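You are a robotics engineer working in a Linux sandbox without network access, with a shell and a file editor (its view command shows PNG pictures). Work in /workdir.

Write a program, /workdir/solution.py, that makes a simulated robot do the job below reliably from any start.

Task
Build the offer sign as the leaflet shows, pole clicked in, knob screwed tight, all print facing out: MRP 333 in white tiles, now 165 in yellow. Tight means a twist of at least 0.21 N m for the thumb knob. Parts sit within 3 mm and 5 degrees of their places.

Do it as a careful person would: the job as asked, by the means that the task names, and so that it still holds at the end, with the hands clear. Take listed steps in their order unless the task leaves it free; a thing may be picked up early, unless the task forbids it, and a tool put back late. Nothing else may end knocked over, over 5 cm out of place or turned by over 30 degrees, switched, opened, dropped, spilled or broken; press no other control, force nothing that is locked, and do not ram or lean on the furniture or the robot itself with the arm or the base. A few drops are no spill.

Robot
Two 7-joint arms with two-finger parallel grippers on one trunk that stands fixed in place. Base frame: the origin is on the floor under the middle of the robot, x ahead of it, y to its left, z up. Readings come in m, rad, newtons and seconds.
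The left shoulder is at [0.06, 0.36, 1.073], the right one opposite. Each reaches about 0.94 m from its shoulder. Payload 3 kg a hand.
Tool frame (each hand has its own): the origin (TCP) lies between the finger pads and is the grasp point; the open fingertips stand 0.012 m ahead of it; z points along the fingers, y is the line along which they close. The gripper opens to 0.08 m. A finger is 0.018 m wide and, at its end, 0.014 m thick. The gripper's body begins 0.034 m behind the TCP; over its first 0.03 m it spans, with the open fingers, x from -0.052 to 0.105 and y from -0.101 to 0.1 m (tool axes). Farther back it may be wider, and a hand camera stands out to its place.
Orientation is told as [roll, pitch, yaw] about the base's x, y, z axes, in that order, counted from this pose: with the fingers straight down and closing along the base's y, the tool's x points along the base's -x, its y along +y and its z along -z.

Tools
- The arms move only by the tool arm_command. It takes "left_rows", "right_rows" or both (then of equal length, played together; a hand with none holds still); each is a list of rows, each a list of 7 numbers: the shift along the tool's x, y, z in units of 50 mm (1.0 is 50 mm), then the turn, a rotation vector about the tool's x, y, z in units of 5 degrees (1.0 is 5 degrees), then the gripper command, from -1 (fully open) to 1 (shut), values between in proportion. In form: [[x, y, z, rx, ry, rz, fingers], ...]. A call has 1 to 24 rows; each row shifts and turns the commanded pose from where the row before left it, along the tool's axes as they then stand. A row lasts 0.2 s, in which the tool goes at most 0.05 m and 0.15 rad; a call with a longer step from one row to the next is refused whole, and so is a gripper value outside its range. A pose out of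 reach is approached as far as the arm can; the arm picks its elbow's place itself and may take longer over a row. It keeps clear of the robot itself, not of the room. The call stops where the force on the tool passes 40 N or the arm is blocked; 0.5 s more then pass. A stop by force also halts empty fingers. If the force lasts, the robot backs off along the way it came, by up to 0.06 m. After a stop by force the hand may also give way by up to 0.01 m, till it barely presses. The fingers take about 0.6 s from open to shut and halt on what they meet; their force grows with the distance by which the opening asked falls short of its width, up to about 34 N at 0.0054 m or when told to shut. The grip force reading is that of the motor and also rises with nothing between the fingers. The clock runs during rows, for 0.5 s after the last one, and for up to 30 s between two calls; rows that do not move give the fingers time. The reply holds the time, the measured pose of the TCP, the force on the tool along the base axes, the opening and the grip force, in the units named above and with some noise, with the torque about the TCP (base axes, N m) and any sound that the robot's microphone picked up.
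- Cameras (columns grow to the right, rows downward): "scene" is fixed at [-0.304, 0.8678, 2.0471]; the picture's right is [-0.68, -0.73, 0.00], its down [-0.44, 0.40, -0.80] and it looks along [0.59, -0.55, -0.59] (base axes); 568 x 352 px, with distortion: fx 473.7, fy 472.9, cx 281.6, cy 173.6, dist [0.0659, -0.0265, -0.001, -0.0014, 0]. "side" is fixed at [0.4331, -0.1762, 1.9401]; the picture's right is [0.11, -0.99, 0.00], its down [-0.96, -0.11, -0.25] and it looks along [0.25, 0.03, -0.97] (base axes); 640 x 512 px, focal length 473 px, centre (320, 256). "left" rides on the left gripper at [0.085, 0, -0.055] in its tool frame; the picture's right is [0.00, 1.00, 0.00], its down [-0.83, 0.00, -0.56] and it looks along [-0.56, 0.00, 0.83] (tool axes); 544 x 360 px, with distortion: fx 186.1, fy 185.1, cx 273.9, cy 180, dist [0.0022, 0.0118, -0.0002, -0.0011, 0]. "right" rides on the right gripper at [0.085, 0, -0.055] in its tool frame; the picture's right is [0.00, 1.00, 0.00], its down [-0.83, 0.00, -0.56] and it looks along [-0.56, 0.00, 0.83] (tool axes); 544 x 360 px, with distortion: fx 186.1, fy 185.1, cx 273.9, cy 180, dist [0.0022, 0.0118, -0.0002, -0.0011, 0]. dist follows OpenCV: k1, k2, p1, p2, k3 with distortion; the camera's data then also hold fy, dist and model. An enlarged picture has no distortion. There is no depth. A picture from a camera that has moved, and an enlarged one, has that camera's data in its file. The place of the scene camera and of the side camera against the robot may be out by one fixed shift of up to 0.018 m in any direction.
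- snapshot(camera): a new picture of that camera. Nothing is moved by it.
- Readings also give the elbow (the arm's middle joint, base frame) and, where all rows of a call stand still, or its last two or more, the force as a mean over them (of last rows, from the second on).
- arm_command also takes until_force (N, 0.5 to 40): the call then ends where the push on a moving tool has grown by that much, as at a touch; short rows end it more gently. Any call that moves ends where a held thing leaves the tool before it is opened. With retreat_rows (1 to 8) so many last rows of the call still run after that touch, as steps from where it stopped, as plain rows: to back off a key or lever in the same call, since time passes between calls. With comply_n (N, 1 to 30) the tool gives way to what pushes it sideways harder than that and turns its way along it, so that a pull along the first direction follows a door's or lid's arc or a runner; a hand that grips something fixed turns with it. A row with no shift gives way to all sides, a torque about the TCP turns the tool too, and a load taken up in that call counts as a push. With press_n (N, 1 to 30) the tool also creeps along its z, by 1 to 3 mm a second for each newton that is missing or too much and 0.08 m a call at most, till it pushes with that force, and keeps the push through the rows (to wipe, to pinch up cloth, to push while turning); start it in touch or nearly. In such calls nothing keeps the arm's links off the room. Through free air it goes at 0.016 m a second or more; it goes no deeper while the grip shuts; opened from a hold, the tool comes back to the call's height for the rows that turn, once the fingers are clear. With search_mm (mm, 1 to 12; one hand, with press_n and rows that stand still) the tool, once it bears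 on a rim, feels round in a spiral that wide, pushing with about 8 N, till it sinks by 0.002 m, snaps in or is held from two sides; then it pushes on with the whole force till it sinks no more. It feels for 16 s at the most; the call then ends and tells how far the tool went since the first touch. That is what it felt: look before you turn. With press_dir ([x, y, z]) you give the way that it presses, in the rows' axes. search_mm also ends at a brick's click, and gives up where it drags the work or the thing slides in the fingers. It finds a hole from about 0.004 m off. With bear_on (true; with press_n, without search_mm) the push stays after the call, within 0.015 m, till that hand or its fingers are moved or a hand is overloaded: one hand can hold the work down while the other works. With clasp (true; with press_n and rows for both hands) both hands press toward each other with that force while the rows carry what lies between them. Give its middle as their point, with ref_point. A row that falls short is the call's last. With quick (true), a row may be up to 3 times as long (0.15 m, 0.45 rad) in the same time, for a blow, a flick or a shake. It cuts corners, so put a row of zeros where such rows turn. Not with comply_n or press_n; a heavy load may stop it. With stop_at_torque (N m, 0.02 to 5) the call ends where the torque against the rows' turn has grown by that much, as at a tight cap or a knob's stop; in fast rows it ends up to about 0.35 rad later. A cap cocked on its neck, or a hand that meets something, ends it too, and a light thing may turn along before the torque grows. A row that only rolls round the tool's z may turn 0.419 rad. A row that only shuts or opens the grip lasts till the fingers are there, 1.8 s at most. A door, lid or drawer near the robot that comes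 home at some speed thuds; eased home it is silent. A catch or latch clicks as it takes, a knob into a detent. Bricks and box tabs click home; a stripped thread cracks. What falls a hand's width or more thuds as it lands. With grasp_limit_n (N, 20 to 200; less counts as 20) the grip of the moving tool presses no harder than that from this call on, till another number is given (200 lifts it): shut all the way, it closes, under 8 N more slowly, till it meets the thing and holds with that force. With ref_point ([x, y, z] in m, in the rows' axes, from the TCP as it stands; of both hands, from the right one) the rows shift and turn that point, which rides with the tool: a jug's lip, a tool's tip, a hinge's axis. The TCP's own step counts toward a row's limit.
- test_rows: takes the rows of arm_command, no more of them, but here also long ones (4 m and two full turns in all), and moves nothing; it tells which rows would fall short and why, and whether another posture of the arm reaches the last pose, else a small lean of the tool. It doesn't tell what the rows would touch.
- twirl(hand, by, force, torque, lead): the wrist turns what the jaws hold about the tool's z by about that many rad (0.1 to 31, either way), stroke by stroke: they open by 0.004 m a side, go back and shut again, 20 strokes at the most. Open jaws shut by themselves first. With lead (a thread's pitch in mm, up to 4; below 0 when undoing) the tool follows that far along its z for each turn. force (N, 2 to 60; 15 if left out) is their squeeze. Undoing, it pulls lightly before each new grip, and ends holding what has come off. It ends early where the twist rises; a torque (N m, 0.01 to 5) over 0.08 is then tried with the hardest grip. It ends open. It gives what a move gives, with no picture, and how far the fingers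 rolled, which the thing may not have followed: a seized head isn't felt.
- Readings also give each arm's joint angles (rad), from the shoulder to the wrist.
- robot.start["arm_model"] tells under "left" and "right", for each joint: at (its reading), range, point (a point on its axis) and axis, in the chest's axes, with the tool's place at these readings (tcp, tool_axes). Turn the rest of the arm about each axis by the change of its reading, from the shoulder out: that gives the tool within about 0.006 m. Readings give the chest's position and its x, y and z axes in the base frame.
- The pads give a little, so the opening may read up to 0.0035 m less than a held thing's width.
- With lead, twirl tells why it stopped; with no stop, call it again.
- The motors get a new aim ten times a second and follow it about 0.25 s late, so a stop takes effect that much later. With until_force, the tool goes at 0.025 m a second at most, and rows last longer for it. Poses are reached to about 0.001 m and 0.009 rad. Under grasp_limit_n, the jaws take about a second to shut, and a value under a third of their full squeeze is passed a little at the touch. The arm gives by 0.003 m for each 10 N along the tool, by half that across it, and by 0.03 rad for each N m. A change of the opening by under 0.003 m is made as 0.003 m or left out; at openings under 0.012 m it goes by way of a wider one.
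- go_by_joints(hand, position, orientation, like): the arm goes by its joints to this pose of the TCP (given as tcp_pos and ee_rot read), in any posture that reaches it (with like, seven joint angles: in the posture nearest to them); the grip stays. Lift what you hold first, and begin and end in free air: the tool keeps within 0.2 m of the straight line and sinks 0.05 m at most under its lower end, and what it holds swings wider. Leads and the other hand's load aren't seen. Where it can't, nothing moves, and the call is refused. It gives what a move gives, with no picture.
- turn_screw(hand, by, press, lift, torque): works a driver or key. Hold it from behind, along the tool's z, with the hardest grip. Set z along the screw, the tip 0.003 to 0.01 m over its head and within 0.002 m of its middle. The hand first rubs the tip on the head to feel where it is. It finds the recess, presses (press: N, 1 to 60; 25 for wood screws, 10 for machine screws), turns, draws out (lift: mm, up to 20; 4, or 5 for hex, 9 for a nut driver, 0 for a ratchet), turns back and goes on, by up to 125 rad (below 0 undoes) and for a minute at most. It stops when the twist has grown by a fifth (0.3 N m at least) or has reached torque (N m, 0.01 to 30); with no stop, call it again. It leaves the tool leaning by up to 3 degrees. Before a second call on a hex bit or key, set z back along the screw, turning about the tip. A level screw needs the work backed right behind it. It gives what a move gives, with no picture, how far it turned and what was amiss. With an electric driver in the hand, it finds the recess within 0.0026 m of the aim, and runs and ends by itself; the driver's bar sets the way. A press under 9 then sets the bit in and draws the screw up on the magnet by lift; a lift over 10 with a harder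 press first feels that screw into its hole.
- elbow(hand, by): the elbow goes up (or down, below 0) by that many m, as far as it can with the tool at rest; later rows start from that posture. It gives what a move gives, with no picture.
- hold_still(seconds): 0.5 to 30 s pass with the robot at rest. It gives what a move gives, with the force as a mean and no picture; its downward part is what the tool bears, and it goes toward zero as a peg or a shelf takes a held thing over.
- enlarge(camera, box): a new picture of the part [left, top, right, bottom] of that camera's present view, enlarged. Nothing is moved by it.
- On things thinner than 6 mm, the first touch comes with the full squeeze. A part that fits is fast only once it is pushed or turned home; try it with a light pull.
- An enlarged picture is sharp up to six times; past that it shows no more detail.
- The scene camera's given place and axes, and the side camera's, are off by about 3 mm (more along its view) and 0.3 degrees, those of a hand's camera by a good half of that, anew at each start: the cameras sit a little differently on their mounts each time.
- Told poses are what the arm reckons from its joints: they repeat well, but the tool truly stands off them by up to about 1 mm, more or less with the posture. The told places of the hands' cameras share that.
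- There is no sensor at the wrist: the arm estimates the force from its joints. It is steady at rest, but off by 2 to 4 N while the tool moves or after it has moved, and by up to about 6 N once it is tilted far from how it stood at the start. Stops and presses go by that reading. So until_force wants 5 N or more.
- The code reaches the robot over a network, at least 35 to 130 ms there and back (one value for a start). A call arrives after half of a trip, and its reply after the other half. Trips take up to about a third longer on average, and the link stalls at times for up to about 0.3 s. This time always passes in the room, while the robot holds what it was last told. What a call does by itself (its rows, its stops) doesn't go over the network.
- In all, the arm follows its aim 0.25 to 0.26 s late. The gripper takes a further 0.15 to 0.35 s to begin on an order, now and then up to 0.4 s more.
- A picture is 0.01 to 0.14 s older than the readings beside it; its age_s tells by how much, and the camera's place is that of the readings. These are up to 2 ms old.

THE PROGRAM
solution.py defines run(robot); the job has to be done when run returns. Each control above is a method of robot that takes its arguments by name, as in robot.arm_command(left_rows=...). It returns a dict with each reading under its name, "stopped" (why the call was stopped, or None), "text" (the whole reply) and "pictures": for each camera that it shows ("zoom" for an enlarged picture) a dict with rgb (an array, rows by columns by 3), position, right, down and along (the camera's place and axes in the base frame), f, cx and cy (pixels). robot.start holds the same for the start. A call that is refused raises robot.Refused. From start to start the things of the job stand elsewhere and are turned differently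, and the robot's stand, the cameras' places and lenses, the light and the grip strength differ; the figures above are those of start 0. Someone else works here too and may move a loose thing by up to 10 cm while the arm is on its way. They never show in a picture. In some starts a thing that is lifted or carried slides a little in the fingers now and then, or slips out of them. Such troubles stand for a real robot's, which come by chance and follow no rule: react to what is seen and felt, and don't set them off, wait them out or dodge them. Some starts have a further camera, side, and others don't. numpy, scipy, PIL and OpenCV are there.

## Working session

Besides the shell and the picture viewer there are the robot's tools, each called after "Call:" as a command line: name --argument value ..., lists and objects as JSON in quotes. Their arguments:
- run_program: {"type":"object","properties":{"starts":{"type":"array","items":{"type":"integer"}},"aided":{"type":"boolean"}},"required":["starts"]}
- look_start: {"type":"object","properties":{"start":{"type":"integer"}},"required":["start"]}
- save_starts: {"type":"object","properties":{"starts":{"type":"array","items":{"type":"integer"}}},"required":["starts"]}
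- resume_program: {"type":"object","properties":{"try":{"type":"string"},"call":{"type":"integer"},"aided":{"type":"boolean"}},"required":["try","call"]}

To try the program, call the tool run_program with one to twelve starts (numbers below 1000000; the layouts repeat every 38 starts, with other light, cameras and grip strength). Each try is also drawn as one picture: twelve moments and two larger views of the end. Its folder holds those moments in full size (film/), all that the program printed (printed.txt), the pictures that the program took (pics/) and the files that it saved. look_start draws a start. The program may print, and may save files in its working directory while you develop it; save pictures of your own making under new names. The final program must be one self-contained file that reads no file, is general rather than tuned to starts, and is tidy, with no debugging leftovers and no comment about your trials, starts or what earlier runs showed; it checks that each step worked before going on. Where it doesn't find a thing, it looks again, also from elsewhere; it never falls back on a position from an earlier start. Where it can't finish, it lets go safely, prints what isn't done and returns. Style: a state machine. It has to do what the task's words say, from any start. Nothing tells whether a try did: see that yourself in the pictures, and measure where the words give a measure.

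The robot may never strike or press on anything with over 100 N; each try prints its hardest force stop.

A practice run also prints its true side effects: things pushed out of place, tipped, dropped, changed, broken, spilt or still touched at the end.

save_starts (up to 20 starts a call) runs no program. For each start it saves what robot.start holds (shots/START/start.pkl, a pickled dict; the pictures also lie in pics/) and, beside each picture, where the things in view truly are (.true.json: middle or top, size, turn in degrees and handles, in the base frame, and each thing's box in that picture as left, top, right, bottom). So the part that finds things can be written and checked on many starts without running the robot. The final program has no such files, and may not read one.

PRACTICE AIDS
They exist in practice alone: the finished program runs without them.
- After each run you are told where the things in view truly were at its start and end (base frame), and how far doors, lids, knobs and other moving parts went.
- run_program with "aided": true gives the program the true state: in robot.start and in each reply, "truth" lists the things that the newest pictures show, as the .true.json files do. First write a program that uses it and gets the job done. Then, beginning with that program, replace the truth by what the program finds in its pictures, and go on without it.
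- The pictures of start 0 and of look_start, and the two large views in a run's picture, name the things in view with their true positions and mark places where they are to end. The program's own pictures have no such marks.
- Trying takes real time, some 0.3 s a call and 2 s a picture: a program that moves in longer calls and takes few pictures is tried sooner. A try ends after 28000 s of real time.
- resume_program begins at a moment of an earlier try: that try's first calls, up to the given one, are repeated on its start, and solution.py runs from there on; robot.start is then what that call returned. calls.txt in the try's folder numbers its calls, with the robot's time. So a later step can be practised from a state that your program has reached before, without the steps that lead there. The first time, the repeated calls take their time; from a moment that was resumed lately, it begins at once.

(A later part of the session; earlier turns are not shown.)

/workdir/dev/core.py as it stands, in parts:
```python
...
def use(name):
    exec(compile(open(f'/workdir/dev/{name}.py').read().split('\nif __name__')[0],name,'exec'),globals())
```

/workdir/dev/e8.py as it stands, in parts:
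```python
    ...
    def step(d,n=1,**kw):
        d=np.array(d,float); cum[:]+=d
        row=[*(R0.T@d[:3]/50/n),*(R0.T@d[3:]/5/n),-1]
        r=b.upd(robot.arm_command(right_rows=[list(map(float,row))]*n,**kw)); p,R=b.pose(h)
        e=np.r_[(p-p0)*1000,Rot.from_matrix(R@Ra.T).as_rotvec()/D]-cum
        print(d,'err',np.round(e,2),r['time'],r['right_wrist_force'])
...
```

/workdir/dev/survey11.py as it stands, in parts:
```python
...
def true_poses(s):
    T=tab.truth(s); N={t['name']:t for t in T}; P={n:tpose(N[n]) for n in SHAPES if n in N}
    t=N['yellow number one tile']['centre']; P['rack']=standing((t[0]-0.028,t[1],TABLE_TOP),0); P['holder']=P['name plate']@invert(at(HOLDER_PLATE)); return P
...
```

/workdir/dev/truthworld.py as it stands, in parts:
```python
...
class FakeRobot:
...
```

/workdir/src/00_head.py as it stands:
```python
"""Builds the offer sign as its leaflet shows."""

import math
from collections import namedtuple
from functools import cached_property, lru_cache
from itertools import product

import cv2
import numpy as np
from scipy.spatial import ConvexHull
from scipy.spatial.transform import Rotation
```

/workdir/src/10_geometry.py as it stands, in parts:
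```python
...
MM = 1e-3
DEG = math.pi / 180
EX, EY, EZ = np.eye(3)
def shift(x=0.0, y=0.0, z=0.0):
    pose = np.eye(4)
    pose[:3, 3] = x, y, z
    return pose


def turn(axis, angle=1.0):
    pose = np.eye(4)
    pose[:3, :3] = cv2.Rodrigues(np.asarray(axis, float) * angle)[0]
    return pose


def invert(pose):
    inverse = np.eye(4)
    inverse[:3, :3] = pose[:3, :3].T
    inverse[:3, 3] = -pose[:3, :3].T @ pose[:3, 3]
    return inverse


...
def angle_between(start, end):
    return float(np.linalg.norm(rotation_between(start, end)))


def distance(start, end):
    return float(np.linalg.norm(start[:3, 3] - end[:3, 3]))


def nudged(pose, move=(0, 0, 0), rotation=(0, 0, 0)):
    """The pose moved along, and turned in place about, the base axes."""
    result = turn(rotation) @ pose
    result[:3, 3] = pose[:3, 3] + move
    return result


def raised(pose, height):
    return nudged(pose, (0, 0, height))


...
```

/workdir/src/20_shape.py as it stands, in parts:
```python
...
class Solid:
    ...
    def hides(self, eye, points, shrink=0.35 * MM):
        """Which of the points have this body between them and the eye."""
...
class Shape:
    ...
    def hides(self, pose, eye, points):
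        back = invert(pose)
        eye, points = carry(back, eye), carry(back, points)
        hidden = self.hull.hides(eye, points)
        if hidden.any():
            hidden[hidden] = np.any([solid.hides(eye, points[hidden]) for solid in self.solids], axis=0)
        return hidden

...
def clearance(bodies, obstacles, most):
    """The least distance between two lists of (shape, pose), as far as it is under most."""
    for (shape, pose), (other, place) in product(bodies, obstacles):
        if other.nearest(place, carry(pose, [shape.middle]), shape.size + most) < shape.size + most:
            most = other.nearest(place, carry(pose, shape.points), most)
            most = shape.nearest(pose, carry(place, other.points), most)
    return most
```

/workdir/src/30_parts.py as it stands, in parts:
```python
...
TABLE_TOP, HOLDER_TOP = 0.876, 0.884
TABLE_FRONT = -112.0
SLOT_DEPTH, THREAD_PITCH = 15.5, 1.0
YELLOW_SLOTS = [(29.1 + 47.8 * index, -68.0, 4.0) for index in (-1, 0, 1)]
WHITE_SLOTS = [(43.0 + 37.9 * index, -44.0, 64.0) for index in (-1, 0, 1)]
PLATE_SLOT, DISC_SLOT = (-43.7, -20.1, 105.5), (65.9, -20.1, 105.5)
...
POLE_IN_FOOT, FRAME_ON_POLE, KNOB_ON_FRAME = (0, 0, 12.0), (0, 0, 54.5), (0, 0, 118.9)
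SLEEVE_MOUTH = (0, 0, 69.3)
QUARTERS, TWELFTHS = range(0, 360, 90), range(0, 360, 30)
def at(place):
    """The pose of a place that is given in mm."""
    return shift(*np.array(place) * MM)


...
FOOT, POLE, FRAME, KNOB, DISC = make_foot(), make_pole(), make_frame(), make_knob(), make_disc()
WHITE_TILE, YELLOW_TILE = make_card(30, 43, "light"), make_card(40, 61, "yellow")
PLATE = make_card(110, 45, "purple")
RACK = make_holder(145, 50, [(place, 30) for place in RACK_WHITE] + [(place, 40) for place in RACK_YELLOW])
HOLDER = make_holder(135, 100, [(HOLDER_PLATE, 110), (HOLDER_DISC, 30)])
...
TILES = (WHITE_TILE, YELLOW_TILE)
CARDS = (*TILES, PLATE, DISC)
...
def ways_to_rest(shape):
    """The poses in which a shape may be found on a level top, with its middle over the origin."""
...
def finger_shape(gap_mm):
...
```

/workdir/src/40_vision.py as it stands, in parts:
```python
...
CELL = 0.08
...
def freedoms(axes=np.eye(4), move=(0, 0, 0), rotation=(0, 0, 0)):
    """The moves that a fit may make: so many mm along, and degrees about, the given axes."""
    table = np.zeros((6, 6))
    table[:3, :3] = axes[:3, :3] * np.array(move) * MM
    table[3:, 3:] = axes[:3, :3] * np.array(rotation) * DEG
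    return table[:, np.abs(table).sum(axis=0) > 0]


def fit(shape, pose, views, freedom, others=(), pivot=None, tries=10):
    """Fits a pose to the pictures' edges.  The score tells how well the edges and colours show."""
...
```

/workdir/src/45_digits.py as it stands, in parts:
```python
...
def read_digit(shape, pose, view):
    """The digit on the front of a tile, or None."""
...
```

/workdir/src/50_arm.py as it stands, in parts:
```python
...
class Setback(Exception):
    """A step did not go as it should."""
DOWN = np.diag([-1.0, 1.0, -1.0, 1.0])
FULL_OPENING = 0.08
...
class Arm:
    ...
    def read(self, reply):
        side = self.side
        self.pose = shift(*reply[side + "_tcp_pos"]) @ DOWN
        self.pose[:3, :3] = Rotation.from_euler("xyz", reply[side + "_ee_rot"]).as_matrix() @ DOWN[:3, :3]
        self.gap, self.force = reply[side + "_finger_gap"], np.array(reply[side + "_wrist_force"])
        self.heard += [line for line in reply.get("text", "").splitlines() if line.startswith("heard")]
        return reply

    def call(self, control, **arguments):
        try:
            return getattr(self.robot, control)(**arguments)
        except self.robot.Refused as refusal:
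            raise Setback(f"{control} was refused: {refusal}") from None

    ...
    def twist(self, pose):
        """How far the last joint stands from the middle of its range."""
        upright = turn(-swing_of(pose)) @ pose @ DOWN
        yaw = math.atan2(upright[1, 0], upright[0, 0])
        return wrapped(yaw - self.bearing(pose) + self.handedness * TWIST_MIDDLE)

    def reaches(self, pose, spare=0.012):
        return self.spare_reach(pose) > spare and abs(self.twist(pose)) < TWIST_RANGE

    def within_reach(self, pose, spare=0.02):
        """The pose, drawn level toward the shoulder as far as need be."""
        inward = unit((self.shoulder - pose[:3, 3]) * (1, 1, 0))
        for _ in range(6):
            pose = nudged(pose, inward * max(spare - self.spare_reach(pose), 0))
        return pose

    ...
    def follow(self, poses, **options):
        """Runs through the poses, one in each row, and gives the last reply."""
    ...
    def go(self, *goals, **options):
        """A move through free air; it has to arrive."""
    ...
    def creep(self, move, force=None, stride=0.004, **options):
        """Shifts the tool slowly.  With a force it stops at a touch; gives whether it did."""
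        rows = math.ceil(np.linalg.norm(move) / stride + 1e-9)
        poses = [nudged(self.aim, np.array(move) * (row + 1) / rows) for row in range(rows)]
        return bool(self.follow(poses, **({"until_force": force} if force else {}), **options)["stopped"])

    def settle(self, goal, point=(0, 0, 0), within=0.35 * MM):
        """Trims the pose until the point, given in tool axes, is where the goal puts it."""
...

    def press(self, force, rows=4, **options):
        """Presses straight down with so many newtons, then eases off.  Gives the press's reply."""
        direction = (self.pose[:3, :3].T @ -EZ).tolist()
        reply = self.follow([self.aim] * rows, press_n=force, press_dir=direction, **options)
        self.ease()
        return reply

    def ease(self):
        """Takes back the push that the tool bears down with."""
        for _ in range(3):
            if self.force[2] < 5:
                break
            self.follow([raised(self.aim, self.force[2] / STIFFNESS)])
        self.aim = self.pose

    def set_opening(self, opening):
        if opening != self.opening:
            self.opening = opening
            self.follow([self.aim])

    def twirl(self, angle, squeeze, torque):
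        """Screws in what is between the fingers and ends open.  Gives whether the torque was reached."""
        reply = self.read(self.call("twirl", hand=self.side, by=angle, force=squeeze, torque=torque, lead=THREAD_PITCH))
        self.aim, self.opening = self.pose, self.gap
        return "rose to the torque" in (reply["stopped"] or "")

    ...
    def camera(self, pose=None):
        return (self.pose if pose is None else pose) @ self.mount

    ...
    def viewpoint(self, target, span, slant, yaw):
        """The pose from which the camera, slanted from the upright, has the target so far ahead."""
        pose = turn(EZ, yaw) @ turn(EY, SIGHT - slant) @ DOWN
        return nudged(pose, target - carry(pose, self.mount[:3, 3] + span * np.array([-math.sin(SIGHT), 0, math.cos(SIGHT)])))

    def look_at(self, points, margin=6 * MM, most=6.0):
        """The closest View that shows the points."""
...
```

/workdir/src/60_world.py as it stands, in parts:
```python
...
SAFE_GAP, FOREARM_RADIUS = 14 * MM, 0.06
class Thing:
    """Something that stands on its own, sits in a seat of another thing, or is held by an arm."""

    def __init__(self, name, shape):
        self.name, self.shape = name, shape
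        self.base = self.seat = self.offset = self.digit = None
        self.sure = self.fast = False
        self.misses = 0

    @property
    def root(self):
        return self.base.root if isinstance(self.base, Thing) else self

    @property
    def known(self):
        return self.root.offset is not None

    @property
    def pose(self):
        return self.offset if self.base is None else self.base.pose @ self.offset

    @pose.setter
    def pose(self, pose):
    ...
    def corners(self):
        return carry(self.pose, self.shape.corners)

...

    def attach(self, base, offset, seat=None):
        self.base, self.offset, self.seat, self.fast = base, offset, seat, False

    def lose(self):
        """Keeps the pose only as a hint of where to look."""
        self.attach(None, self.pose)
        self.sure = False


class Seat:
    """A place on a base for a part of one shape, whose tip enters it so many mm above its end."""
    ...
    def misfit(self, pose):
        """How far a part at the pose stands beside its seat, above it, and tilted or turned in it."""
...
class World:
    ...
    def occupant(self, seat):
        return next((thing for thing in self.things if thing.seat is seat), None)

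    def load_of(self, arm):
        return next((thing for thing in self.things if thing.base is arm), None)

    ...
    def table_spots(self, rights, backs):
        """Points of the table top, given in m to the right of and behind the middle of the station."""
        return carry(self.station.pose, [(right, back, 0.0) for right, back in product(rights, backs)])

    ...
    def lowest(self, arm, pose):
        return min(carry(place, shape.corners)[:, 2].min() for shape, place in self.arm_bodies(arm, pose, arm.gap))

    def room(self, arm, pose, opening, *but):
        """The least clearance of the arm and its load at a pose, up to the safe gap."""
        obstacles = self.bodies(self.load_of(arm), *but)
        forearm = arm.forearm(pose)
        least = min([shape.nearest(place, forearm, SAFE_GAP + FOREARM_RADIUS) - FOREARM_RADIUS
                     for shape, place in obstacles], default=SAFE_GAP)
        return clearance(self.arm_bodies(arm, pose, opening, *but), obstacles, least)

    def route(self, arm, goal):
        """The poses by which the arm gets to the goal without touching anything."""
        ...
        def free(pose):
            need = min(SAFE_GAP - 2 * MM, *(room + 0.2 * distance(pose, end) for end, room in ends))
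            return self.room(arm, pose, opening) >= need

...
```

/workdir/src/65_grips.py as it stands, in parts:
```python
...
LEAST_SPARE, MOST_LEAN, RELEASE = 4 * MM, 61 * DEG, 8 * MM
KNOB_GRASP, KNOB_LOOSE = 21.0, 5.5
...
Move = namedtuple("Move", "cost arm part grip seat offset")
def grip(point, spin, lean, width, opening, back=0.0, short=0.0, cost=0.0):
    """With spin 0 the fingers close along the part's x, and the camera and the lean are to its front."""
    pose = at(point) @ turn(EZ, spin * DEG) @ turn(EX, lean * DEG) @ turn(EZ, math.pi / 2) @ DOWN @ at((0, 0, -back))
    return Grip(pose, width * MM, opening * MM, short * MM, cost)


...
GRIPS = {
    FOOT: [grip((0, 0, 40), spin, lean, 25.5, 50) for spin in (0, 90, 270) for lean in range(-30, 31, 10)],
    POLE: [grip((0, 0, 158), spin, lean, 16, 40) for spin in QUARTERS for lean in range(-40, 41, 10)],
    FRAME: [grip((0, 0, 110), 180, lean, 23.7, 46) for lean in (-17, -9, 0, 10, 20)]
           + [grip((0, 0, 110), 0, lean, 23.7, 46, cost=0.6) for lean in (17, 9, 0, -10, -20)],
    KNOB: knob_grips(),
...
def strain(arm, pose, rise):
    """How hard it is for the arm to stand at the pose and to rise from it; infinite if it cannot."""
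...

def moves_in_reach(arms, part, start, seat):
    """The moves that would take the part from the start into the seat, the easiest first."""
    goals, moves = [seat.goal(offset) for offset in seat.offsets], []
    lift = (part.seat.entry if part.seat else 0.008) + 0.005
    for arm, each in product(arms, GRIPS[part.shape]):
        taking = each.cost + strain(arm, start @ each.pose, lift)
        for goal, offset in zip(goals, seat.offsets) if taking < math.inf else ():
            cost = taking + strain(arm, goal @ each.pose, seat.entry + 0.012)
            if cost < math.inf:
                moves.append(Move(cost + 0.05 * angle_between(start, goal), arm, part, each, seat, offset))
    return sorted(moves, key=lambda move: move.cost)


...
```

```bash
cd /workdir && python3 - <<'EOF'
p='src/65_grips.py'; t=open(p).read()
a=t.index('def moves_in_reach')
t=t[:a]+'''def moves_in_reach(arms, part, start, seat, offsets=None):
    """The moves that would take the part from the start into the seat, the easiest first."""
    ends, moves = [(offset, seat.goal(offset)) for offset in offsets or seat.offsets], []
    for arm, each in product(arms, GRIPS[part.shape]):
        taking = each.cost + strain(arm, start @ each.pose, part.lift)
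        for offset, goal in ends if taking < math.inf else ():
            cost = taking + strain(arm, goal @ each.pose, seat.entry + 0.012)
            if cost < math.inf:
                moves.append(Move(cost + 0.05 * angle_between(start, goal), arm, part, each, seat, offset))
    return sorted(moves, key=lambda move: move.cost)


def direct_move(world, arms, part, start, seat, offsets=None):
    """The easiest move for which the hand has room at both ends, or None."""

    def roomy(arm, pose, opening):
        return all(world.room(arm, raised(pose, rise), opening, part) > 0.4 * MM for rise in (0, 0.012, 0.025))

    takes = {}
    for move in moves_in_reach(arms, part, start, seat, offsets):
        arm, each = move.arm, move.grip
        if (arm, id(each)) not in takes:
            takes[arm, id(each)] = roomy(arm, start @ each.pose, each.opening)
        end = raised(seat.goal(move.offset), each.short) @ each.pose
        if takes[arm, id(each)] and roomy(arm, end, each.width + RELEASE):
            return move
    return None


def stops(world, part):
    """Where and how a part can wait to be taken anew: in a free store, or for the knob on the bare table."""
    if part.shape is not KNOB:
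        return [(seat, [offset]) for seat in world.stores for offset in seat.offsets
                if seat.shape is part.shape and world.occupant(seat) in (None, part)]
    others = world.bodies(part, world.station)
    spots = world.table_spots(np.arange(0.44, 0.9, 0.04), (-0.07, -0.03, 0.01))
    gaps = np.array([clearance([(KNOB, shift(*spot))], others, 0.07) for spot in spots])
    best = [spots[index] for index in np.argsort(0.2 * spots[:, 0] - gaps)[:3] if gaps[index] > 0.03]
    upright, _, *lying = ways_to_rest(KNOB)
    seats = [Seat(world.station, KNOB, invert(world.station.pose) @ shift(*spot) @ rest, 0.0, TWELFTHS)
             for spot in best for rest in (upright, *lying)]
    return [(seat, seat.offsets) for seat in seats]


def first_leg(world, arms, part, start, seat, legs):
    """The first of so many moves that bring the part into the seat, or None."""
    if legs == 1:
        return direct_move(world, arms, part, start, seat)
    for stop, offsets in stops(world, part):
        move = direct_move(world, arms, part, start, stop, offsets)
        if move and first_leg(world, arms, part, stop.goal(move.offset), seat, legs - 1):
            return move
    return None


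def next_move(world, arms, parts, seat):
    """The move that brings one of the parts into the seat, or to a stop on the way there."""
    for legs in (1, 2, 3) if seat.shape in CARDS else (1, 2):
        moves = [first_leg(world, arms, part, part.pose, seat, legs) for part in parts]
        if any(moves):
            return min(filter(None, moves), key=lambda move: move.cost)
    raise Setback(f"no hand can bring the {parts[0].name} to its place")


def twirl_stand(arms, knob):
    """The strain, the arm and the upright tool pose with which a knob at this pose is best turned."""
    pose = shift(*knob[:3, 3]) @ at((0, 0, KNOB_GRASP)) @ DOWN
    stands = [(arm, nudged(pose, rotation=-arm.twist(pose) * EZ)) for arm in arms]
    return min(((strain(arm, pose, 0.016), arm, pose) for arm, pose in stands), key=lambda stand: stand[0])


def foot_pulls(world, arms):
    """The level shifts of the foot that leave it on the table and the sign within reach, the best first."""
    foot, pulls = world.foot, []
    home, others = foot.pose, world.bodies(world.station, *world.family(foot))
    for pull in product(np.arange(0, -0.125, -0.01), (0, 0.02, -0.02), [0.0]):
        way = [(FOOT, nudged(home, np.array(pull) * share)) for share in (0.25, 0.5, 0.75, 1)]
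        foot.pose = way[-1][1]
        front = carry(invert(world.station.pose), foot.corners)[:, 1].min()
        if not any(pull) or front > TABLE_FRONT * MM and clearance(way, others, 0.01) > 0.007:
            pulls.append((sign_strain(world, arms) + 7 * np.linalg.norm(pull) + 0.15 * any(pull), pull))
    foot.pose = home
    return [np.array(pull) for cost, pull in sorted(pulls) if cost < math.inf]


def sign_strain(world, arms):
    """How hard it is to build the sign on the foot where it stands."""
    pole = world.foot.pose @ at(POLE_IN_FOOT)
    frame = pole @ at(FRAME_ON_POLE)
    total = twirl_stand(arms, frame @ at(KNOB_ON_FRAME))[0]
    for part, goal, entry in ((world.pole, pole, 0.036), (world.frame, frame, 0.057)):
        total += min(each.cost + strain(arm, part.pose @ each.pose, part.lift) + strain(arm, goal @ each.pose, entry + 0.012)
                     for arm, each in product(arms, GRIPS[part.shape]))
    return total
'''
open(p,'w').write(t)
p='src/60_world.py'; t=open(p).read()
t=t.replace('''    def attach(self''','''    @property
    def lift(self):
        """How far it has to be drawn straight up to come free."""
        return (self.seat.entry if self.seat else 8 * MM) + 5 * MM

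    def attach(self''')
open(p,'w').write(t)
EOF
cat > src/70_eyes.py <<'EOF'


# ---------------------------------------------------------------------------
# Looking: where to stand, how to find a thing, and how to measure it.
# ---------------------------------------------------------------------------

HINT, SEEN = 0.16, 0.36
SURVEY_STANDS = [(0.52, 0.25), (0.47, 0.36), (0.5, 0.17)]
# How far a thing may stand off its believed pose: mm along, and degrees about, the base axes.
SWAY = {FOOT: ((4, 4, 0.5), (0, 0, 2)), POLE: ((4, 4, 0.7), (0.7, 0.7, 2)), FRAME: ((4, 4, 3), (2, 2, 2)),
        KNOB: ((4, 4, 2), (0, 0, 4)), RACK: ((4, 4, 0.5), (0, 0, 1.5)), HOLDER: ((4, 4, 0.5), (0, 0, 1.5)),
        **{shape: ((3, 3, 1), (1, 1, 1.5)) for shape in CARDS}}


def sway(shape, share=1.0):
    return freedoms(np.eye(4), *SWAY[shape]) * share


class Eyes:
    """Keeps the world up to date with what the hands' cameras see."""

    def __init__(self, world, arms):
        self.world, self.arms = world, arms

    def park(self, arm):
        if distance(arm.pose, arm.rest) > 0.02:
            arm.go(*self.world.route(arm, arm.rest))

    def travel(self, arm, goal):
        """Takes an arm to a pose, with the other one out of the way."""
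        for other in self.arms:
            if other is not arm:
                self.park(other)
        arm.go(*self.world.route(arm, goal))

    def stand_over(self, points, span, slant=32, yaw=0, floor=0.0, hidden=()):
        """Brings a camera to where it shows the points well, with the hand above the floor.  Gives its arm."""
        world, stands = self.world, []
        target, bodies = (points.min(axis=0) + points.max(axis=0)) / 2, world.bodies(*hidden)
        for arm, extra, more_slant, more_yaw in product(
                self.arms, (0, 0.06, 0.12), (0, -12, 12, 24), (0, 25, -25, 50, -50)):
            pose = arm.viewpoint(target, span + extra, (slant + more_slant) * DEG, (yaw + more_yaw) * DEG)
            if arm.reaches(pose, 0.015) and world.lowest(arm, pose) > floor:
                eye = arm.camera(pose)[:3, 3]
                covered = np.any([shape.hides(place, eye, points) for shape, place in bodies], axis=0).mean()
                cost = (2 * covered + 4 * extra + abs(more_slant) / 100 + abs(more_yaw) / 200
                        + 0.4 * distance(arm.pose, pose) + 0.5 * bool(world.load_of(arm)))
                stands.append((cost, arm, pose))
        for _, arm, pose in sorted(stands, key=lambda stand: stand[0]):
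            if world.room(arm, pose, max(arm.gap, arm.opening)) >= SAFE_GAP:
                self.travel(arm, pose)
                return arm
        raise Setback("no camera can be brought there")

    def measure(self, thing, views, freedom, pivot=None):
        """Fits a thing's pose to the views; gives whether it showed in them."""
        match = fit(thing.shape, thing.pose, views, freedom, self.world.bodies(thing), pivot)
        if match.score >= SEEN:
            thing.pose = match.pose
        return match.score >= SEEN

    def require(self, thing, views, freedom):
        """Measures a thing.  If it does not show, it or what it sits in has to be looked for."""
        if self.measure(thing, views, freedom):
            thing.misses = 0
            return
        thing.misses += 1
        if thing.misses % 2 == 0 and thing.seat:
            thing.lose()
        thing.root.sure = False
        raise Setback(f"the {thing.name} is not where it was")

    def observe(self, arm, thing, share=1.0):
        self.require(thing, [arm.look_at(thing.corners)], sway(thing.shape, share))

    def observe_load(self, arm, view):
        """Measures how a part sits between the fingers, also where it has slid."""
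        part, tool = self.world.load_of(arm), arm.pose
        if self.measure(part, [view], freedoms(tool, (2, 0.7, 2), (0.7, 2.5, 0.7)), tool[:3, 3]):
            return
        view = arm.look_at(part.corners, 0.02)
        guesses = [tool @ turn(EY, angle * DEG) @ part.offset for angle in range(-24, 25, 6)]
        part.pose = max((fit(part.shape, guess, [view], freedoms(tool, (7, 0.7, 7), (0.7, 3, 0.7)),
                             self.world.bodies(part), tool[:3, 3]) for guess in guesses), key=lambda m: m.score).pose
        if not self.measure(part, [arm.look_at(part.corners)], freedoms(tool, (2, 0.7, 2), (0.7, 2.5, 0.7)), tool[:3, 3]):
            raise Setback(f"the {part.name} does not show in the hand")

    def find(self, thing, spots, views):
        """The best match round the spots for a thing with all that sits in it."""
        world = self.world
        levels = (TABLE_TOP,) if thing in (world.rack, world.holder, world.foot) else (TABLE_TOP, HOLDER_TOP)
        return find(world.whole(thing), ways_to_rest(thing.shape), [spot[:2] for spot in spots], views,
                    world.bodies(*world.family(thing)), levels)

    def survey(self):
        """Finds the rack, by it the station, and roughly the other large things."""
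        world = self.world
        for x, y in SURVEY_STANDS:
            views = []
            for arm in self.arms:
                arm.go(shift(x, arm.handedness * y, 1.17) @ turn(EY, -15 * DEG) @ DOWN)
                views += [arm.look_at([(ahead, arm.handedness * (y + aside), 0.93) for ahead in (0.55, 0.9)
                                       for aside in band], 0) for band in ((-0.3, 0.03), (-0.03, 0.3))]
            rack = self.find(world.rack, list(product(np.arange(0.5, 0.9, CELL), np.arange(0, 0.56, CELL))), views)
            if rack.score > 1.5 * HINT:
                break
        else:
            raise Setback("the tile rack is nowhere to be seen")
        world.station.pose = world.rack.pose = rack.pose
        spots = world.table_spots(np.arange(0.2, 0.93, CELL), np.arange(-0.06, 0.27, CELL))
        for thing in (world.holder, world.foot, world.frame):
            match = self.find(thing, spots, views)
            if match.score > HINT:
                thing.pose = match.pose

    def look_for(self, thing, target, slant=32, yaw=0):
        """Looks round a point of the table, and then closely at the best match.  Gives whether it is the thing."""
        world = self.world
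        family, whole = world.family(thing), world.whole(thing)
        floor = HOLDER_TOP + whole.corners[:, 2].max() + 0.015
        spots = np.array([(target[0] + x, target[1] + y, HOLDER_TOP) for x, y in product((-CELL, 0, CELL), repeat=2)])
        for arm in self.arms:
            if world.lowest(arm, arm.pose) < floor:
                arm.go(*world.route(arm, arm.within_reach(raised(arm.pose, floor - world.lowest(arm, arm.pose)))))
        arm = self.stand_over(raised_points(spots, 0.015), 0.27, slant, yaw, floor, family)
        scope = np.vstack([spots, raised_points(spots, whole.size)])
        match = self.find(thing, spots, [arm.look_at(scope, 0.03 + whole.size / 3)])
        if match.score < HINT:
            return False
        arm = self.stand_over(carry(match.pose, whole.corners), 0.13 + 0.7 * whole.size, slant, yaw, floor, family)
        view = arm.look_at(carry(match.pose, whole.corners), 0.025)
        match = self.find(thing, [carry(match.pose, thing.shape.middle)], [view])
        if match.score < HINT:
            return False
        view = arm.look_at(carry(match.pose, whole.corners))
        match = fit(whole, match.pose, [view], sway(thing.shape), world.bodies(*family))
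        if match.score >= SEEN:
            thing.pose, thing.sure = match.pose, True
        return thing.sure

    def hunt(self, thing):
        """Looks for a thing where it was, round that place, and then all over the table from several sides."""
        world = self.world
        table = world.table_spots(np.arange(-0.2, 0.95, 0.22), (-0.02, 0.18))
        hint = thing.middle if thing.known else carry(world.station.pose, (0.7, 0.05, 0))
        targets = sorted(table, key=lambda spot: np.linalg.norm(spot - hint))
        for slant, yaw in ((32, 0), (26, 45), (26, -45)):
            for target in ([hint] if thing.known else []) + targets:
                if self.look_for(thing, target, slant, yaw):
                    return
        raise Setback(f"the {thing.name} is nowhere to be seen")

    def read_tiles(self, slant):
        """Reads the digits of the tiles in the rack."""
        world = self.world
        tiles = [tile for tile in world.tiles if tile.base is world.rack]
        arm = self.stand_over(np.vstack([tile.corners for tile in tiles]), 0.22, slant, hidden=world.family(world.rack))
        for shape in TILES:
            row = [tile for tile in tiles if tile.shape is shape]
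            view = arm.look_at(np.vstack([tile.corners for tile in row]))
            for tile in row:
                if self.measure(tile, [view], sway(shape, 0.6)):
                    tile.digit = read_digit(shape, tile.pose, view) or tile.digit


def raised_points(points, height):
    return points + height * EZ
EOF
cat > src/90_job.py <<'EOF'


# ---------------------------------------------------------------------------
# The job: a state machine.  Each state does one thing and gives the next one.
# ---------------------------------------------------------------------------

NOW_PRICE, MRP = "165", "333"
SETBACKS_PER_STEP = 8
FEELERS = [(0, 0), (0, 0), (1.2, 0), (-1.2, 0), (0, 1.2), (0, -1.2)]
FACE_OUT = 4 * DEG

Step = namedtuple("Step", "name seat digit")


class Job:
    def __init__(self, robot):
        self.world = world = World()
        self.arms = [Arm(robot, "left"), Arm(robot, "right")]
        self.eyes = Eyes(world, self.arms)
        self.steps = [
            Step("pole clicked into the foot", Seat(world.foot, POLE, at(POLE_IN_FOOT), 36.0, QUARTERS), None),
            Step("frame on the pole", Seat(world.pole, FRAME, at(FRAME_ON_POLE), 57.2, tip=SLEEVE_MOUTH), None),
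            Step("knob screwed tight", Seat(world.frame, KNOB, at(KNOB_ON_FRAME), 7.6, TWELFTHS), None),
            *[Step(f"yellow {digit} in the now row", Seat(world.frame, YELLOW_TILE, at(place), SLOT_DEPTH), digit)
              for digit, place in zip(NOW_PRICE, YELLOW_SLOTS)],
            *[Step(f"white {digit} in the MRP row", Seat(world.frame, WHITE_TILE, at(place), SLOT_DEPTH), digit)
              for digit, place in zip(MRP, WHITE_SLOTS)],
            Step("name plate in the frame", Seat(world.frame, PLATE, at(PLATE_SLOT), SLOT_DEPTH), None),
            Step("disc in the frame", Seat(world.frame, DISC, at(DISC_SLOT), SLOT_DEPTH), None)]
        self.step = self.move = self.pull = None
        self.foot_placed = False
        self.setbacks = Counter()
        self.insertions = 0

    def run(self):
        state = self.calibrate
        while state:
            try:
                state = state()
            except Setback as setback:
                print(f"Setback: {setback}.")
                state = self.after_setback(state)
        undone = [step.name for step in self.steps if not self.done(step)]
        print("Not done: " + "; ".join(undone) + "." if undone else "The sign is built.")

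    def after_setback(self, state):
        if state == self.finish:
            return None
        if state == self.give_up:
            return self.finish
        self.setbacks[self.step] += 1
        return self.give_up if self.setbacks[self.step] > SETBACKS_PER_STEP else self.recover

    def done(self, step):
        part = self.world.occupant(step.seat)
        return bool(part and part.fast)

    def candidates(self, step):
        """The parts that may go into a step's seat."""
        taken = [other.seat for other in self.steps if other is not step]
        return [thing for thing in self.world.things
                if thing.shape is step.seat.shape and thing.digit == step.digit and thing.seat not in taken]

    # Getting ready

    def calibrate(self):
        for arm in self.arms:
            for _ in range(4):
                if arm.calibrate():
                    break
                arm.go(nudged(arm.aim, (-0.04, 0.03 * arm.handedness, 0.01)))
        return self.choose

    def choose(self):
        """Decides what comes next."""
        world = self.world
        if not world.station.known:
            return self.survey
        self.step = next((step for step in self.steps if not self.done(step)), None)
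        parts = self.candidates(self.step) if self.step else []
        for thing in (world.rack, world.holder, world.foot, world.frame, *parts):
            if not thing.root.sure:
                return partial(self.search, thing.root)
        if any(world.load_of(arm) for arm in self.arms):
            return self.carry
        if self.step is None:
            return self.inspect
        if world.occupant(self.step.seat):
            return self.secure
        if not parts:
            return self.read_tiles
        if not self.foot_placed:
            return self.plan_pull
        self.move = next_move(world, self.arms, parts, self.step.seat)
        return self.approach

    def survey(self):
        self.eyes.survey()
        return self.choose

    def search(self, thing):
        world = self.world
        first_sight = thing is world.rack and not any(tile.digit for tile in world.tiles)
        self.eyes.hunt(thing)
        if first_sight:
            world.station.pose = world.rack.pose
            return self.read_tiles
        return self.choose

    def read_tiles(self):
        for slant in (42, 54, 32):
            self.eyes.read_tiles(slant)
            if all(tile.digit for tile in self.world.tiles):
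                break
        if not all(self.candidates(step) or self.done(step) for step in self.steps):
            self.world.rack.sure = False
            raise Setback("a digit is missing from the rack")
        return self.choose

    def plan_pull(self):
        """Draws the foot nearer, if the hands could not build the sign where it stands."""
        world, foot = self.world, self.world.foot
        if not world.knob.sure and any(map(np.any, foot_pulls(world, self.arms)[:1])):
            self.eyes.look_for(world.knob, foot.middle - 0.09 * EX)
        for self.pull in foot_pulls(world, self.arms):
            if not self.pull.any():
                self.foot_placed = True
                return self.choose
            seat = Seat(world.station, FOOT, invert(world.station.pose) @ nudged(foot.pose, self.pull), 0.0)
            self.move = direct_move(world, self.arms, foot, foot.pose, seat)
            if self.move:
                return self.approach
        raise Setback("the foot cannot be brought within reach")

    # Moving a part

    def approach(self):
        """Comes over the part and measures it from ever nearer."""
        _, arm, part, each, _, _ = self.move
        self.eyes.travel(arm, arm.within_reach(raised(part.pose @ each.pose, 0.06), 0.01))
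        arm.set_opening(each.opening)
        self.eyes.observe(arm, part)
        if part.digit and read_digit(part.shape, part.pose, arm.look_at(part.corners)) not in (part.digit, None):
            part.root.sure = False
            raise Setback(f"the {part.name} bears another digit")
        arm.go(arm.within_reach(raised(part.pose @ each.pose, 0.018), 0.003), stride=0.015)
        self.eyes.observe(arm, part, 0.5)
        return self.grasp

    def grasp(self):
        _, arm, part, each, _, _ = self.move
        target = part.pose @ each.pose
        arm.settle(raised(target, 0.012))
        if arm.creep(target[:3, 3] - arm.pose[:3, 3], 8):
            if distance(arm.pose, target) > 3 * MM:
                part.root.sure = False
                raise Setback(f"the fingers met something over the {part.name}")
            arm.creep(MM * EZ)
        arm.set_opening(0.0)
        if not self.holds(arm, each):
            part.root.sure = False
            raise Setback(f"the fingers did not close on the {part.name}")
        if part is self.world.foot:
            return self.drag
        lift, miss = part.lift, (invert(arm.pose) @ target)[:3, 3]
        part.attach(arm, shift(miss[0], 0, miss[2]) @ invert(each.pose))
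        self.insertions, arm.heard = 0, []
        if arm.creep(lift * EZ, 30, stride=0.006):
            raise Setback(f"the {part.name} did not come free")
        return self.carry

    @staticmethod
    def holds(arm, each):
        return abs(arm.gap - each.width) < min(2.5 * MM, each.width / 2)

    def drag(self):
        arm, foot = self.move.arm, self.world.foot
        start = arm.pose
        arm.creep(self.pull, 30, stride=0.006)
        foot.pose = nudged(foot.pose, (arm.pose - start)[:3, 3] * (1, 1, 0))
        arm.set_opening(self.move.grip.opening)
        arm.creep(0.05 * EZ, stride=0.02)
        self.eyes.observe(arm, foot, 1.5)
        self.foot_placed = sign_strain(self.world, self.arms) < math.inf
        return self.choose

    def tool_goal(self, height):
        """The pose of the tool that holds the part so far above the end of its seat."""
        move = self.move
        return raised(move.seat.goal(move.offset), height) @ invert(move.part.offset)

    def carry(self):
        _, arm, part, each, seat, _ = self.move
        self.eyes.travel(arm, arm.within_reach(self.tool_goal(seat.entry + 0.015), 0.003))
        if not self.holds(arm, each):
            raise Setback(f"the {part.name} has left the fingers")
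        return self.align

    def align(self):
        """Measures the seat and the part in the hand, and brings the one right over the other."""
        _, arm, part, _, seat, offset = self.move
        base, view = seat.base, arm.look_at(part.corners)
        self.eyes.observe_load(arm, view)
        if base is not self.world.station:
            points = carry(base.pose, base.shape.points)
            near = points[np.linalg.norm(points - carry(seat.goal(offset), seat.tip + seat.entry * EZ), axis=1) < 0.11]
            self.eyes.require(base, [view, arm.look_at(near)], sway(base.shape, 0.6))
        goal = nudged(self.tool_goal(seat.entry + 0.004), (*np.array(FEELERS[self.insertions % len(FEELERS)]) * MM, 0))
        arm.go(goal, stride=0.008)
        arm.settle(goal, carry(part.offset, seat.tip))
        return self.insert

    def height(self):
        """How far the held part is above the end of its seat."""
        move = self.move
        return carry(move.part.pose, move.seat.tip)[2] - carry(move.seat.goal(move.offset), move.seat.tip)[2]

    def insert(self):
        _, arm, part, each, seat, _ = self.move
        self.insertions += 1
        stop = KNOB_LOOSE * MM if seat.base is self.world.frame and part.shape is KNOB else each.short
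        beyond = 0.0 if each.short else 4 * MM
        arm.creep((stop - beyond - self.height()) * EZ, 7 if part.shape in (KNOB, *TILES) else 12, stride=0.0025)
        if self.height() > stop + (1.4 if part.shape is KNOB else 2.5) * MM:
            raise Setback(f"the {part.name} did not go in")
        return self.click if seat.base is self.world.foot else self.release

    def click(self):
        """Presses the pole until its catch is heard."""
        arm = self.move.arm
        for extra in (4, 7, 9, 9):
            if not arm.heard:
                arm.press(30, 10, ease=False)
            if not arm.heard:
                arm.creep(-0.008 * EZ, extra, stride=0.001)
            arm.ease()
        if not arm.heard:
            raise Setback("the pole did not click")
        return self.release

    def release(self):
        _, arm, part, each, seat, offset = self.move
        pose = part.pose if seat.base is self.world.station else seat.base.pose @ offset
        arm.set_opening(each.width + RELEASE)
        if seat.base is self.world.station:
            part.attach(None, seat.goal(offset))
        else:
            part.attach(seat.base, offset, seat)
        arm.go(arm.within_reach(raised(arm.aim, 0.028), 0.003), stride=0.012)
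        return self.secure if seat is self.step.seat else self.choose

    # Making a part fast

    def secure(self):
        part = self.world.occupant(self.step.seat)
        return self.tighten if part.shape is KNOB else self.press_home if part.shape in TILES else self.verify

    def tighten(self):
        """Runs the knob down with a light grip, then tightens it with a firm one."""
        world, seat = self.world, self.step.seat
        knob = world.occupant(seat)
        strain_, arm, stand = twirl_stand(self.arms, raised(seat.goal(knob.offset), KNOB_LOOSE * MM))
        self.eyes.travel(arm, arm.within_reach(raised(stand, 0.03), 0.006))
        arm.set_opening(0.046)
        view = arm.look_at(knob.corners, 0.02)
        self.eyes.require(world.frame, [view, arm.look_at(world.frame.corners)], sway(FRAME, 0.6))
        knob.pose = raised(knob.pose, KNOB_LOOSE * MM / 2)
        self.eyes.require(knob, [view], freedoms(move=(1, 1, 4)))
        stand = nudged(stand, carry(knob.pose, (0, 0, KNOB_GRASP * MM)) - stand[:3, 3])
        arm.settle(raised(stand, 0.012))
        if arm.creep(stand[:3, 3] - arm.pose[:3, 3], 8):
            raise Setback("the fingers met something over the knob")
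        for _ in range(3):
            if arm.twirl(20, 15, 0.3):
                break
        stops_felt = 0
        for _ in range(6):
            stops_felt += arm.twirl(0.8, 60, 0.4)
            if stops_felt == 2:
                break
        arm.set_opening(0.046)
        arm.go(arm.within_reach(raised(arm.aim, 0.028), 0.003), stride=0.012)
        if stops_felt < 2:
            raise Setback("the knob did not come tight")
        self.move = self.move._replace(arm=arm)
        return self.verify

    def press_home(self):
        """Pushes a tile to the end of its slot with the shut fingertips."""
        _, arm, part, each, _, _ = self.move
        arm.set_opening(0.0)
        tips = carry(arm.pose, finger_shape(0).corners)
        tip = tips[tips[:, 2] < tips[:, 2].min() + 0.3 * MM].mean(axis=0)
        top = carry(part.pose, (0, 0, part.shape.corners[:, 2].max()))
        arm.go(nudged(arm.aim, top + 0.014 * EZ - tip), stride=0.008)
        arm.creep(-0.018 * EZ, 12, stride=0.003)
        arm.go(raised(arm.aim, 0.028), stride=0.012)
        arm.set_opening(each.opening)
        return self.verify

    def verify(self):
        """Looks whether the part sits home."""
        arm, seat = self.move.arm, self.step.seat
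        part = self.world.occupant(seat)
        self.check(arm, part)
        part.fast = True
        return self.choose

    def check(self, arm, part):
        seat, view = part.seat, arm.look_at(part.corners, 0.015)
        part.offset = min(seat.offsets, key=lambda offset: angle_between(offset, part.offset))
        self.eyes.require(part, [view], freedoms(move=(1.5, 1.5, 3), rotation=(1.5, 1.5, 1)))
        aside, above, angle = seat.misfit(part.pose)
        if aside > 2.5 * MM or abs(above) > 2.5 * MM or angle > FACE_OUT:
            part.fast = False
            raise Setback(f"the {part.name} does not sit home")

    def inspect(self):
        """Looks the finished sign over from the front."""
        world = self.world
        sign = world.family(world.frame.root)
        arm = self.eyes.stand_over(np.vstack([thing.corners for thing in sign[2:]]), 0.24, 50, hidden=sign)
        self.eyes.observe(arm, world.frame)
        for self.step in self.steps[3:]:
            self.check(arm, world.occupant(self.step.seat))
        return self.finish

    # Setbacks and the end

    def recover(self):
        """Takes stock of the hands and draws them up, clear of the work."""
        world = self.world
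        for arm in self.arms:
            arm.read(arm.call("hold_still", seconds=0.5))
            arm.aim, part = arm.pose, world.load_of(arm)
            if part and not self.holds(arm, self.move.grip):
                part.lose()
            if not world.load_of(arm) and arm.opening == 0 and arm.gap > 1.5 * MM:
                arm.set_opening(min(arm.gap + RELEASE, FULL_OPENING))
            for _ in range(6):
                if world.room(arm, arm.pose, arm.gap) > 8 * MM or arm.creep(0.012 * EZ, 20, stride=0.006):
                    break
        return self.choose

    def give_up(self):
        """Sets down what a hand still holds."""
        for arm in self.arms:
            part = self.world.load_of(arm)
            if part:
                self.eyes.travel(arm, raised(self.taken_at, 0.05))
                arm.creep(-0.06 * EZ, 7)
                arm.set_opening(min(arm.gap + RELEASE, FULL_OPENING))
                part.lose()
                arm.creep(0.04 * EZ, 20, stride=0.01)
        return self.finish

    def finish(self):
        for arm in self.arms:
            self.eyes.park(arm)


def run(robot):
    Job(robot).run()
EOF
python3 - <<'EOF'
p='/workdir/src/00_head.py'; t=open(p).read()
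t=t.replace("from collections import namedtuple","from collections import Counter, namedtuple").replace("cached_property, lru_cache","cached_property, lru_cache, partial")
open(p,'w').write(t)
p='/workdir/src/50_arm.py'; t=open(p).read()
a=t.index('    def press(self'); b=t.index('    def ease(')
t=t[:a]+'''    def press(self, force):
        """Presses straight down with so many newtons and keeps the push."""
        self.follow([self.aim] * 10, press_n=force, press_dir=(self.pose[:3, :3].T @ -EZ).tolist())

'''+t[b:]
open(p,'w').write(t)
p='/workdir/src/90_job.py'; t=open(p).read()
t=t.replace("arm.press(30, 10, ease=False)","arm.press(30)").replace("        lift, miss = part.lift,","        self.taken_at = arm.pose\n        lift, miss = part.lift,")
open(p,'w').write(t)
EOF
cat > dev/plan38.py <<'EOF'
exec(open('/workdir/dev/core.py').read()); use('survey11')
def job_of(s):
    P=true_poses(s); j=Job(FakeRobot(s)); w=j.world; w.station.pose=w.rack.pose=P['rack']; w.holder.pose=P['holder']@shift(0,0,.0005)
    w.foot.pose=P['sign foot']; w.frame.pose=P['sign frame']; k=P['thumb knob'][:3,3]
    w.knob.pose=shift(k[0],k[1],k[2])@shift(0,0,0)@ways_to_rest(KNOB)[1 if s in (14,31) else 0]
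    for t,d in zip(w.tiles,'3832357186'): t.digit=d
    return j
def desc(p,start):
    z=(start@p.grip.pose)[:3,2]; return '%s%2.0f/%.1f%s'%(p.arm.side[0].upper(),math.degrees(math.acos(min(1,-z[2]))),p.cost,'e' if p.grip.short>.008 else ' ')
if __name__=='__main__':
  for s in map(int,sys.argv[1:]):
    t0=time.time(); j=job_of(s); w=j.world; arms=j.arms
    P=foot_pulls(w,arms); d=P[0] if P else np.zeros(3); w.foot.pose=nudged(w.foot.pose,d)
    out=['%2d d%3.0f,%3.0f%s tw%s%.1f'%(s,-d[0]/MM,d[1]/MM,'' if P else '!',*[(a.side[0],c) for c,a,_ in [twirl_stand(arms,w.foot.pose@at((0,0,12+54.5+118.9)))]][0])]
    for st in j.steps:
        while not w.occupant(st.seat):
            try: m=next_move(w,arms,j.candidates(st),st.seat)
            except Setback: out.append('--NONE--'); j.candidates(st)[0].attach(st.seat.base,st.seat.offsets[0],st.seat); break
            out.append(desc(m,m.part.pose)+('' if m.seat is st.seat else '>'))
            if m.seat.base is w.station: m.part.attach(None,m.seat.goal(m.offset))
            else: m.part.attach(m.seat.base,m.offset,m.seat)
    print(' '.join(out),'%.0fs'%(time.time()-t0),flush=True)
EOF
timeout 550 python3 dev/plan38.py $(seq 0 37)
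```

```text
 0 d 70,-20 twr0.1 R20/0.2  R 9/0.1  R10/0.1  L28/0.0e L 0/0.5 > L28/0.0e L28/0.0e L28/0.0e R28/0.0e R35/0.1e R 9/0.1  R 0/0.0  1s
 1 d 80,-20 twr0.0 R 0/0.0  R 0/0.1  R27/0.3  L28/0.0e L 0/0.5 > L28/0.0e L28/0.0e L28/0.0e L28/0.0e L28/0.0e R 0/0.1  R 0/0.0  1s
 2 d 50,  0 twl0.4 R20/0.3  R17/0.4  R20/0.3  L28/0.0e L 0/0.5 > L28/0.0e L28/0.0e L28/0.0e L28/0.0e L 0/0.5 > L28/0.0e --NONE-- R36/0.7  3s
 3 d 80,  0 twr0.4 R20/0.2  R17/0.2  R10/0.1  L28/0.0e L 0/0.5 > L28/0.0e L28/0.0e L28/0.0e L28/0.0e L 0/0.5 > L28/0.0e R18/0.3  R 9/0.1  2s
 4 d 80,  0 twl0.0 R10/0.1  R17/0.2  R27/0.3  L28/0.0e L 0/0.5 > L28/0.0e L28/0.0e L28/0.0e L28/0.0e L42/0.2e R18/0.2  R 0/0.0  1s
 5 d 80,-20 twr0.0 R 0/0.0  R 0/0.2  --NONE-- L28/0.0e L 0/0.5 > L28/0.0e L28/0.0e L28/0.0e L28/0.0e L 0/0.5 > L28/0.0e R 0/0.1  R 0/0.0  32s
 6 d 50,  0 twl0.0 R20/0.2  R17/0.3  R20/0.6  L28/0.0e L 0/0.5 > L28/0.0e L28/0.0e L28/0.0e L28/0.0e L28/0.0e R27/0.3  R 9/0.1  1s
 7 d -0,  0 twl0.1 R10/0.2  R17/0.2  R10/0.2  L28/0.0e L42/0.2e L28/0.0e L28/0.0e L28/0.0e L28/0.0e L 0/0.0  R18/0.2  1s
 8 d 20,-20 twr0.0 R 0/0.0  R 0/0.1  R 0/0.0  L28/0.0e L49/0.2e L28/0.0e L28/0.0e L28/0.0e L28/0.0e L 9/0.1  R 0/0.0  1s
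 9 d 70,-20 twr0.0 R10/0.1  R 0/0.0  R 0/0.0  L28/0.0e L 0/0.5 > L28/0.0e L49/0.2e R28/0.0e R28/0.0e L49/0.5e R 0/0.0  R 0/0.0  2s
10 d -0,  0 twl0.0 R20/0.2  R17/0.4  L 0/0.0  L28/0.0e L42/0.2e L28/0.0e L28/0.0e L28/0.0e L28/0.0e L 0/0.0  R 9/0.1  1s
11 d 20,  0 twr0.0 R10/0.1  R 0/0.6  R 0/0.0  L28/0.0e L 0/0.5 > L28/0.0e L28/0.0e L28/0.0e L28/0.0e R28/0.0e R 0/0.1  R 0/0.0  1s
12 d100,  0 twl0.2 R20/0.2  R17/0.2  R20/0.2  L28/0.0e L 0/0.5 > L28/0.0e L28/0.0e L28/0.0e L28/0.0e L 0/0.5 > L28/0.0e R27/0.3  R 9/0.1  1s
13 d 70,  0 twr0.2 R20/0.2  R 9/0.1  R10/0.1  L28/0.0e L 0/0.5 > L28/0.0e L28/0.0e L28/0.0e L28/0.0e L28/0.0e R18/0.2  R 0/0.0  1s
14 d -0,  0 twl0.0 R20/0.2  R17/0.4  R40/0.8 > R40/0.8  L28/0.0e L 0/0.5 > L28/0.0e L28/0.0e L28/0.0e L28/0.0e L28/0.0e L 0/0.0  L18/0.2  2s
15 d -0,  0 twl0.0 R10/0.1  R17/0.2  R10/0.1  L28/0.0e L 0/0.5 > L28/0.0e L28/0.0e L28/0.0e L28/0.0e L28/0.0e L 0/0.0  R18/0.2  1s
16 d 60,  0 twr0.0 R20/0.2  R 9/0.1  R27/0.6  L28/0.0e L 0/0.5 > L28/0.0e L35/0.1e L28/0.0e L35/0.1e L 0/0.5 > L49/0.2e R 0/0.1  R 0/0.0  1s
17 d 50,  0 twl0.0 R10/0.1  R17/0.2  R10/0.1  L28/0.0e L 0/0.5 > L28/0.0e L28/0.0e L28/0.0e L28/0.0e L28/0.0e L 0/0.0  R 9/0.2  1s
18 d 40,  0 twl0.0 R10/0.1  L10/0.5  R10/0.1  L28/0.0e L 0/0.5 > L28/0.0e L28/0.0e L28/0.0e L28/0.0e L28/0.0e L 0/0.0  R 0/0.0  1s
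19 d 80,  0 twl0.2 R20/0.2  R17/0.2  R40/0.7  L28/0.0e L 0/0.5 > L28/0.0e L28/0.0e L28/0.0e L28/0.0e L 0/0.5 > L28/0.0e R27/0.3  R 9/0.1  1s
20 d 70,-20 twr0.1 R20/0.2  R 9/0.2  --NONE-- L28/0.0e L 0/0.5 > L28/0.0e L28/0.0e L28/0.0e L28/0.0e L42/0.2e R 9/0.2  R 0/0.0  4s
21 d -0,  0 twr0.0 R 0/0.0  R 0/0.0  R10/0.1  L28/0.0e L28/0.0e L28/0.0e L28/0.0e L28/0.0e L28/0.0e R 0/0.0  R 0/0.0  1s
22 d 50,  0 twl0.0 R10/0.1  R 9/0.1  R10/0.1  L28/0.0e L49/0.2e L28/0.0e L28/0.0e L28/0.0e L28/0.0e L 0/0.0  R 0/0.0  1s
23 d 80,-20 twr0.2 R20/0.2  R 9/0.2  R10/0.1  L28/0.0e L 0/0.5 > L28/0.0e L28/0.0e L28/0.0e L28/0.0e L 0/0.5 > L28/0.0e R18/0.2  R 0/0.0  2s
24 d -0,  0 twl0.0 R 0/0.0  R 0/0.0  R20/0.2  L28/0.0e L28/0.0e L28/0.0e L28/0.0e L28/0.0e L28/0.0e R 0/0.0  R 0/0.0  1s
25 d 80,  0 twl0.0 R 0/0.0  R 0/0.0  R 0/0.0  L28/0.0e L 0/0.5 > L28/0.0e L28/0.0e L28/0.0e L28/0.0e L 0/0.5 > L28/0.0e R 0/0.0  R 0/0.0  2s
26 d 80,  0 twr0.0 R10/0.1  R 0/0.0  R 0/0.0  L28/0.0e L 0/0.5 > L28/0.0e L28/0.0e L28/0.0e L28/0.0e L35/0.1e R 0/0.0  R 0/0.0  1s
27 d -0,  0 twr0.0 R 0/0.0  R 0/0.0  R10/0.1  L28/0.0e L28/0.0e L28/0.0e L28/0.0e L28/0.0e L28/0.0e R 0/0.0  R 0/0.0  1s
28 d 60, 20 twl0.4 R20/0.2  R17/0.2  R10/0.2  L28/0.0e L 0/0.5 > L28/0.0e L28/0.0e L28/0.0e L28/0.0e L18/0.7 > L28/0.0e R27/0.3  R18/0.2  1s
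29 d 60,-20 twr0.1 R20/0.2  R 9/0.1  R 0/0.1  L28/0.0e L 0/0.5 > L28/0.0e L28/0.0e L28/0.0e L28/0.0e L 0/0.5 > L28/0.1e R 9/0.1  R 0/0.0  1s
30 d -0,  0 twl0.0 R20/0.2  R17/0.2  R20/0.2  L28/0.0e L 0/0.5 > L28/0.0e L28/0.0e L28/0.0e L28/0.0e L28/0.0e L 0/0.0  L18/0.2  1s
31 d 60,-20 twl0.0 R10/0.1  R 9/0.1  R40/0.8 > R40/0.8  L28/0.0e L 0/0.5 > L28/0.0e L28/0.0e L28/0.0e L28/0.0e L 0/0.5 > L28/0.0e R18/0.2  R 0/0.0  2s
32 d 60,-20 twl0.3 R20/0.2  R17/0.2  R20/0.2  L28/0.0e L 0/0.5 > L28/0.0e L28/0.0e L28/0.0e L28/0.0e L 0/0.5 > L28/0.0e R27/0.3  R 9/0.1  2s
33 d120,  0 twl0.0 R20/0.3  R17/0.4  R20/0.2  L28/0.0e L 0/0.5 > L28/0.0e L28/0.0e L28/0.0e L28/0.0e L 0/0.5 > L28/0.0e R27/0.5  R18/0.2  2s
34 d -0,  0 twr0.0 R 0/0.0  R 0/0.2  L 0/0.0  L28/0.0e L28/0.0e L28/0.0e L28/0.0e L28/0.0e L28/0.0e L 0/0.0  R 0/0.0  1s
35 d 70,-20 twr0.0 R10/0.1  R 0/0.1  R 0/0.0  L28/0.0e L 0/0.5 > L28/0.0e L42/0.2e L28/0.0e R28/0.0e R28/0.0e R 0/0.0  R 0/0.0  1s
36 d -0,  0 twr0.0 R 0/0.0  R 0/0.0  R 0/0.0  L28/0.0e L28/0.0e L28/0.0e L28/0.0e L28/0.0e L28/0.0e R 0/0.0  R 0/0.0  1s
37 d -0,  0 twr0.0 R 0/0.0  R 0/0.0  R 0/0.0  L28/0.0e L 0/0.5 > L28/0.0e L28/0.0e L28/0.0e L28/0.0e L28/0.0e R 0/0.0  R 0/0.0  1s
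```

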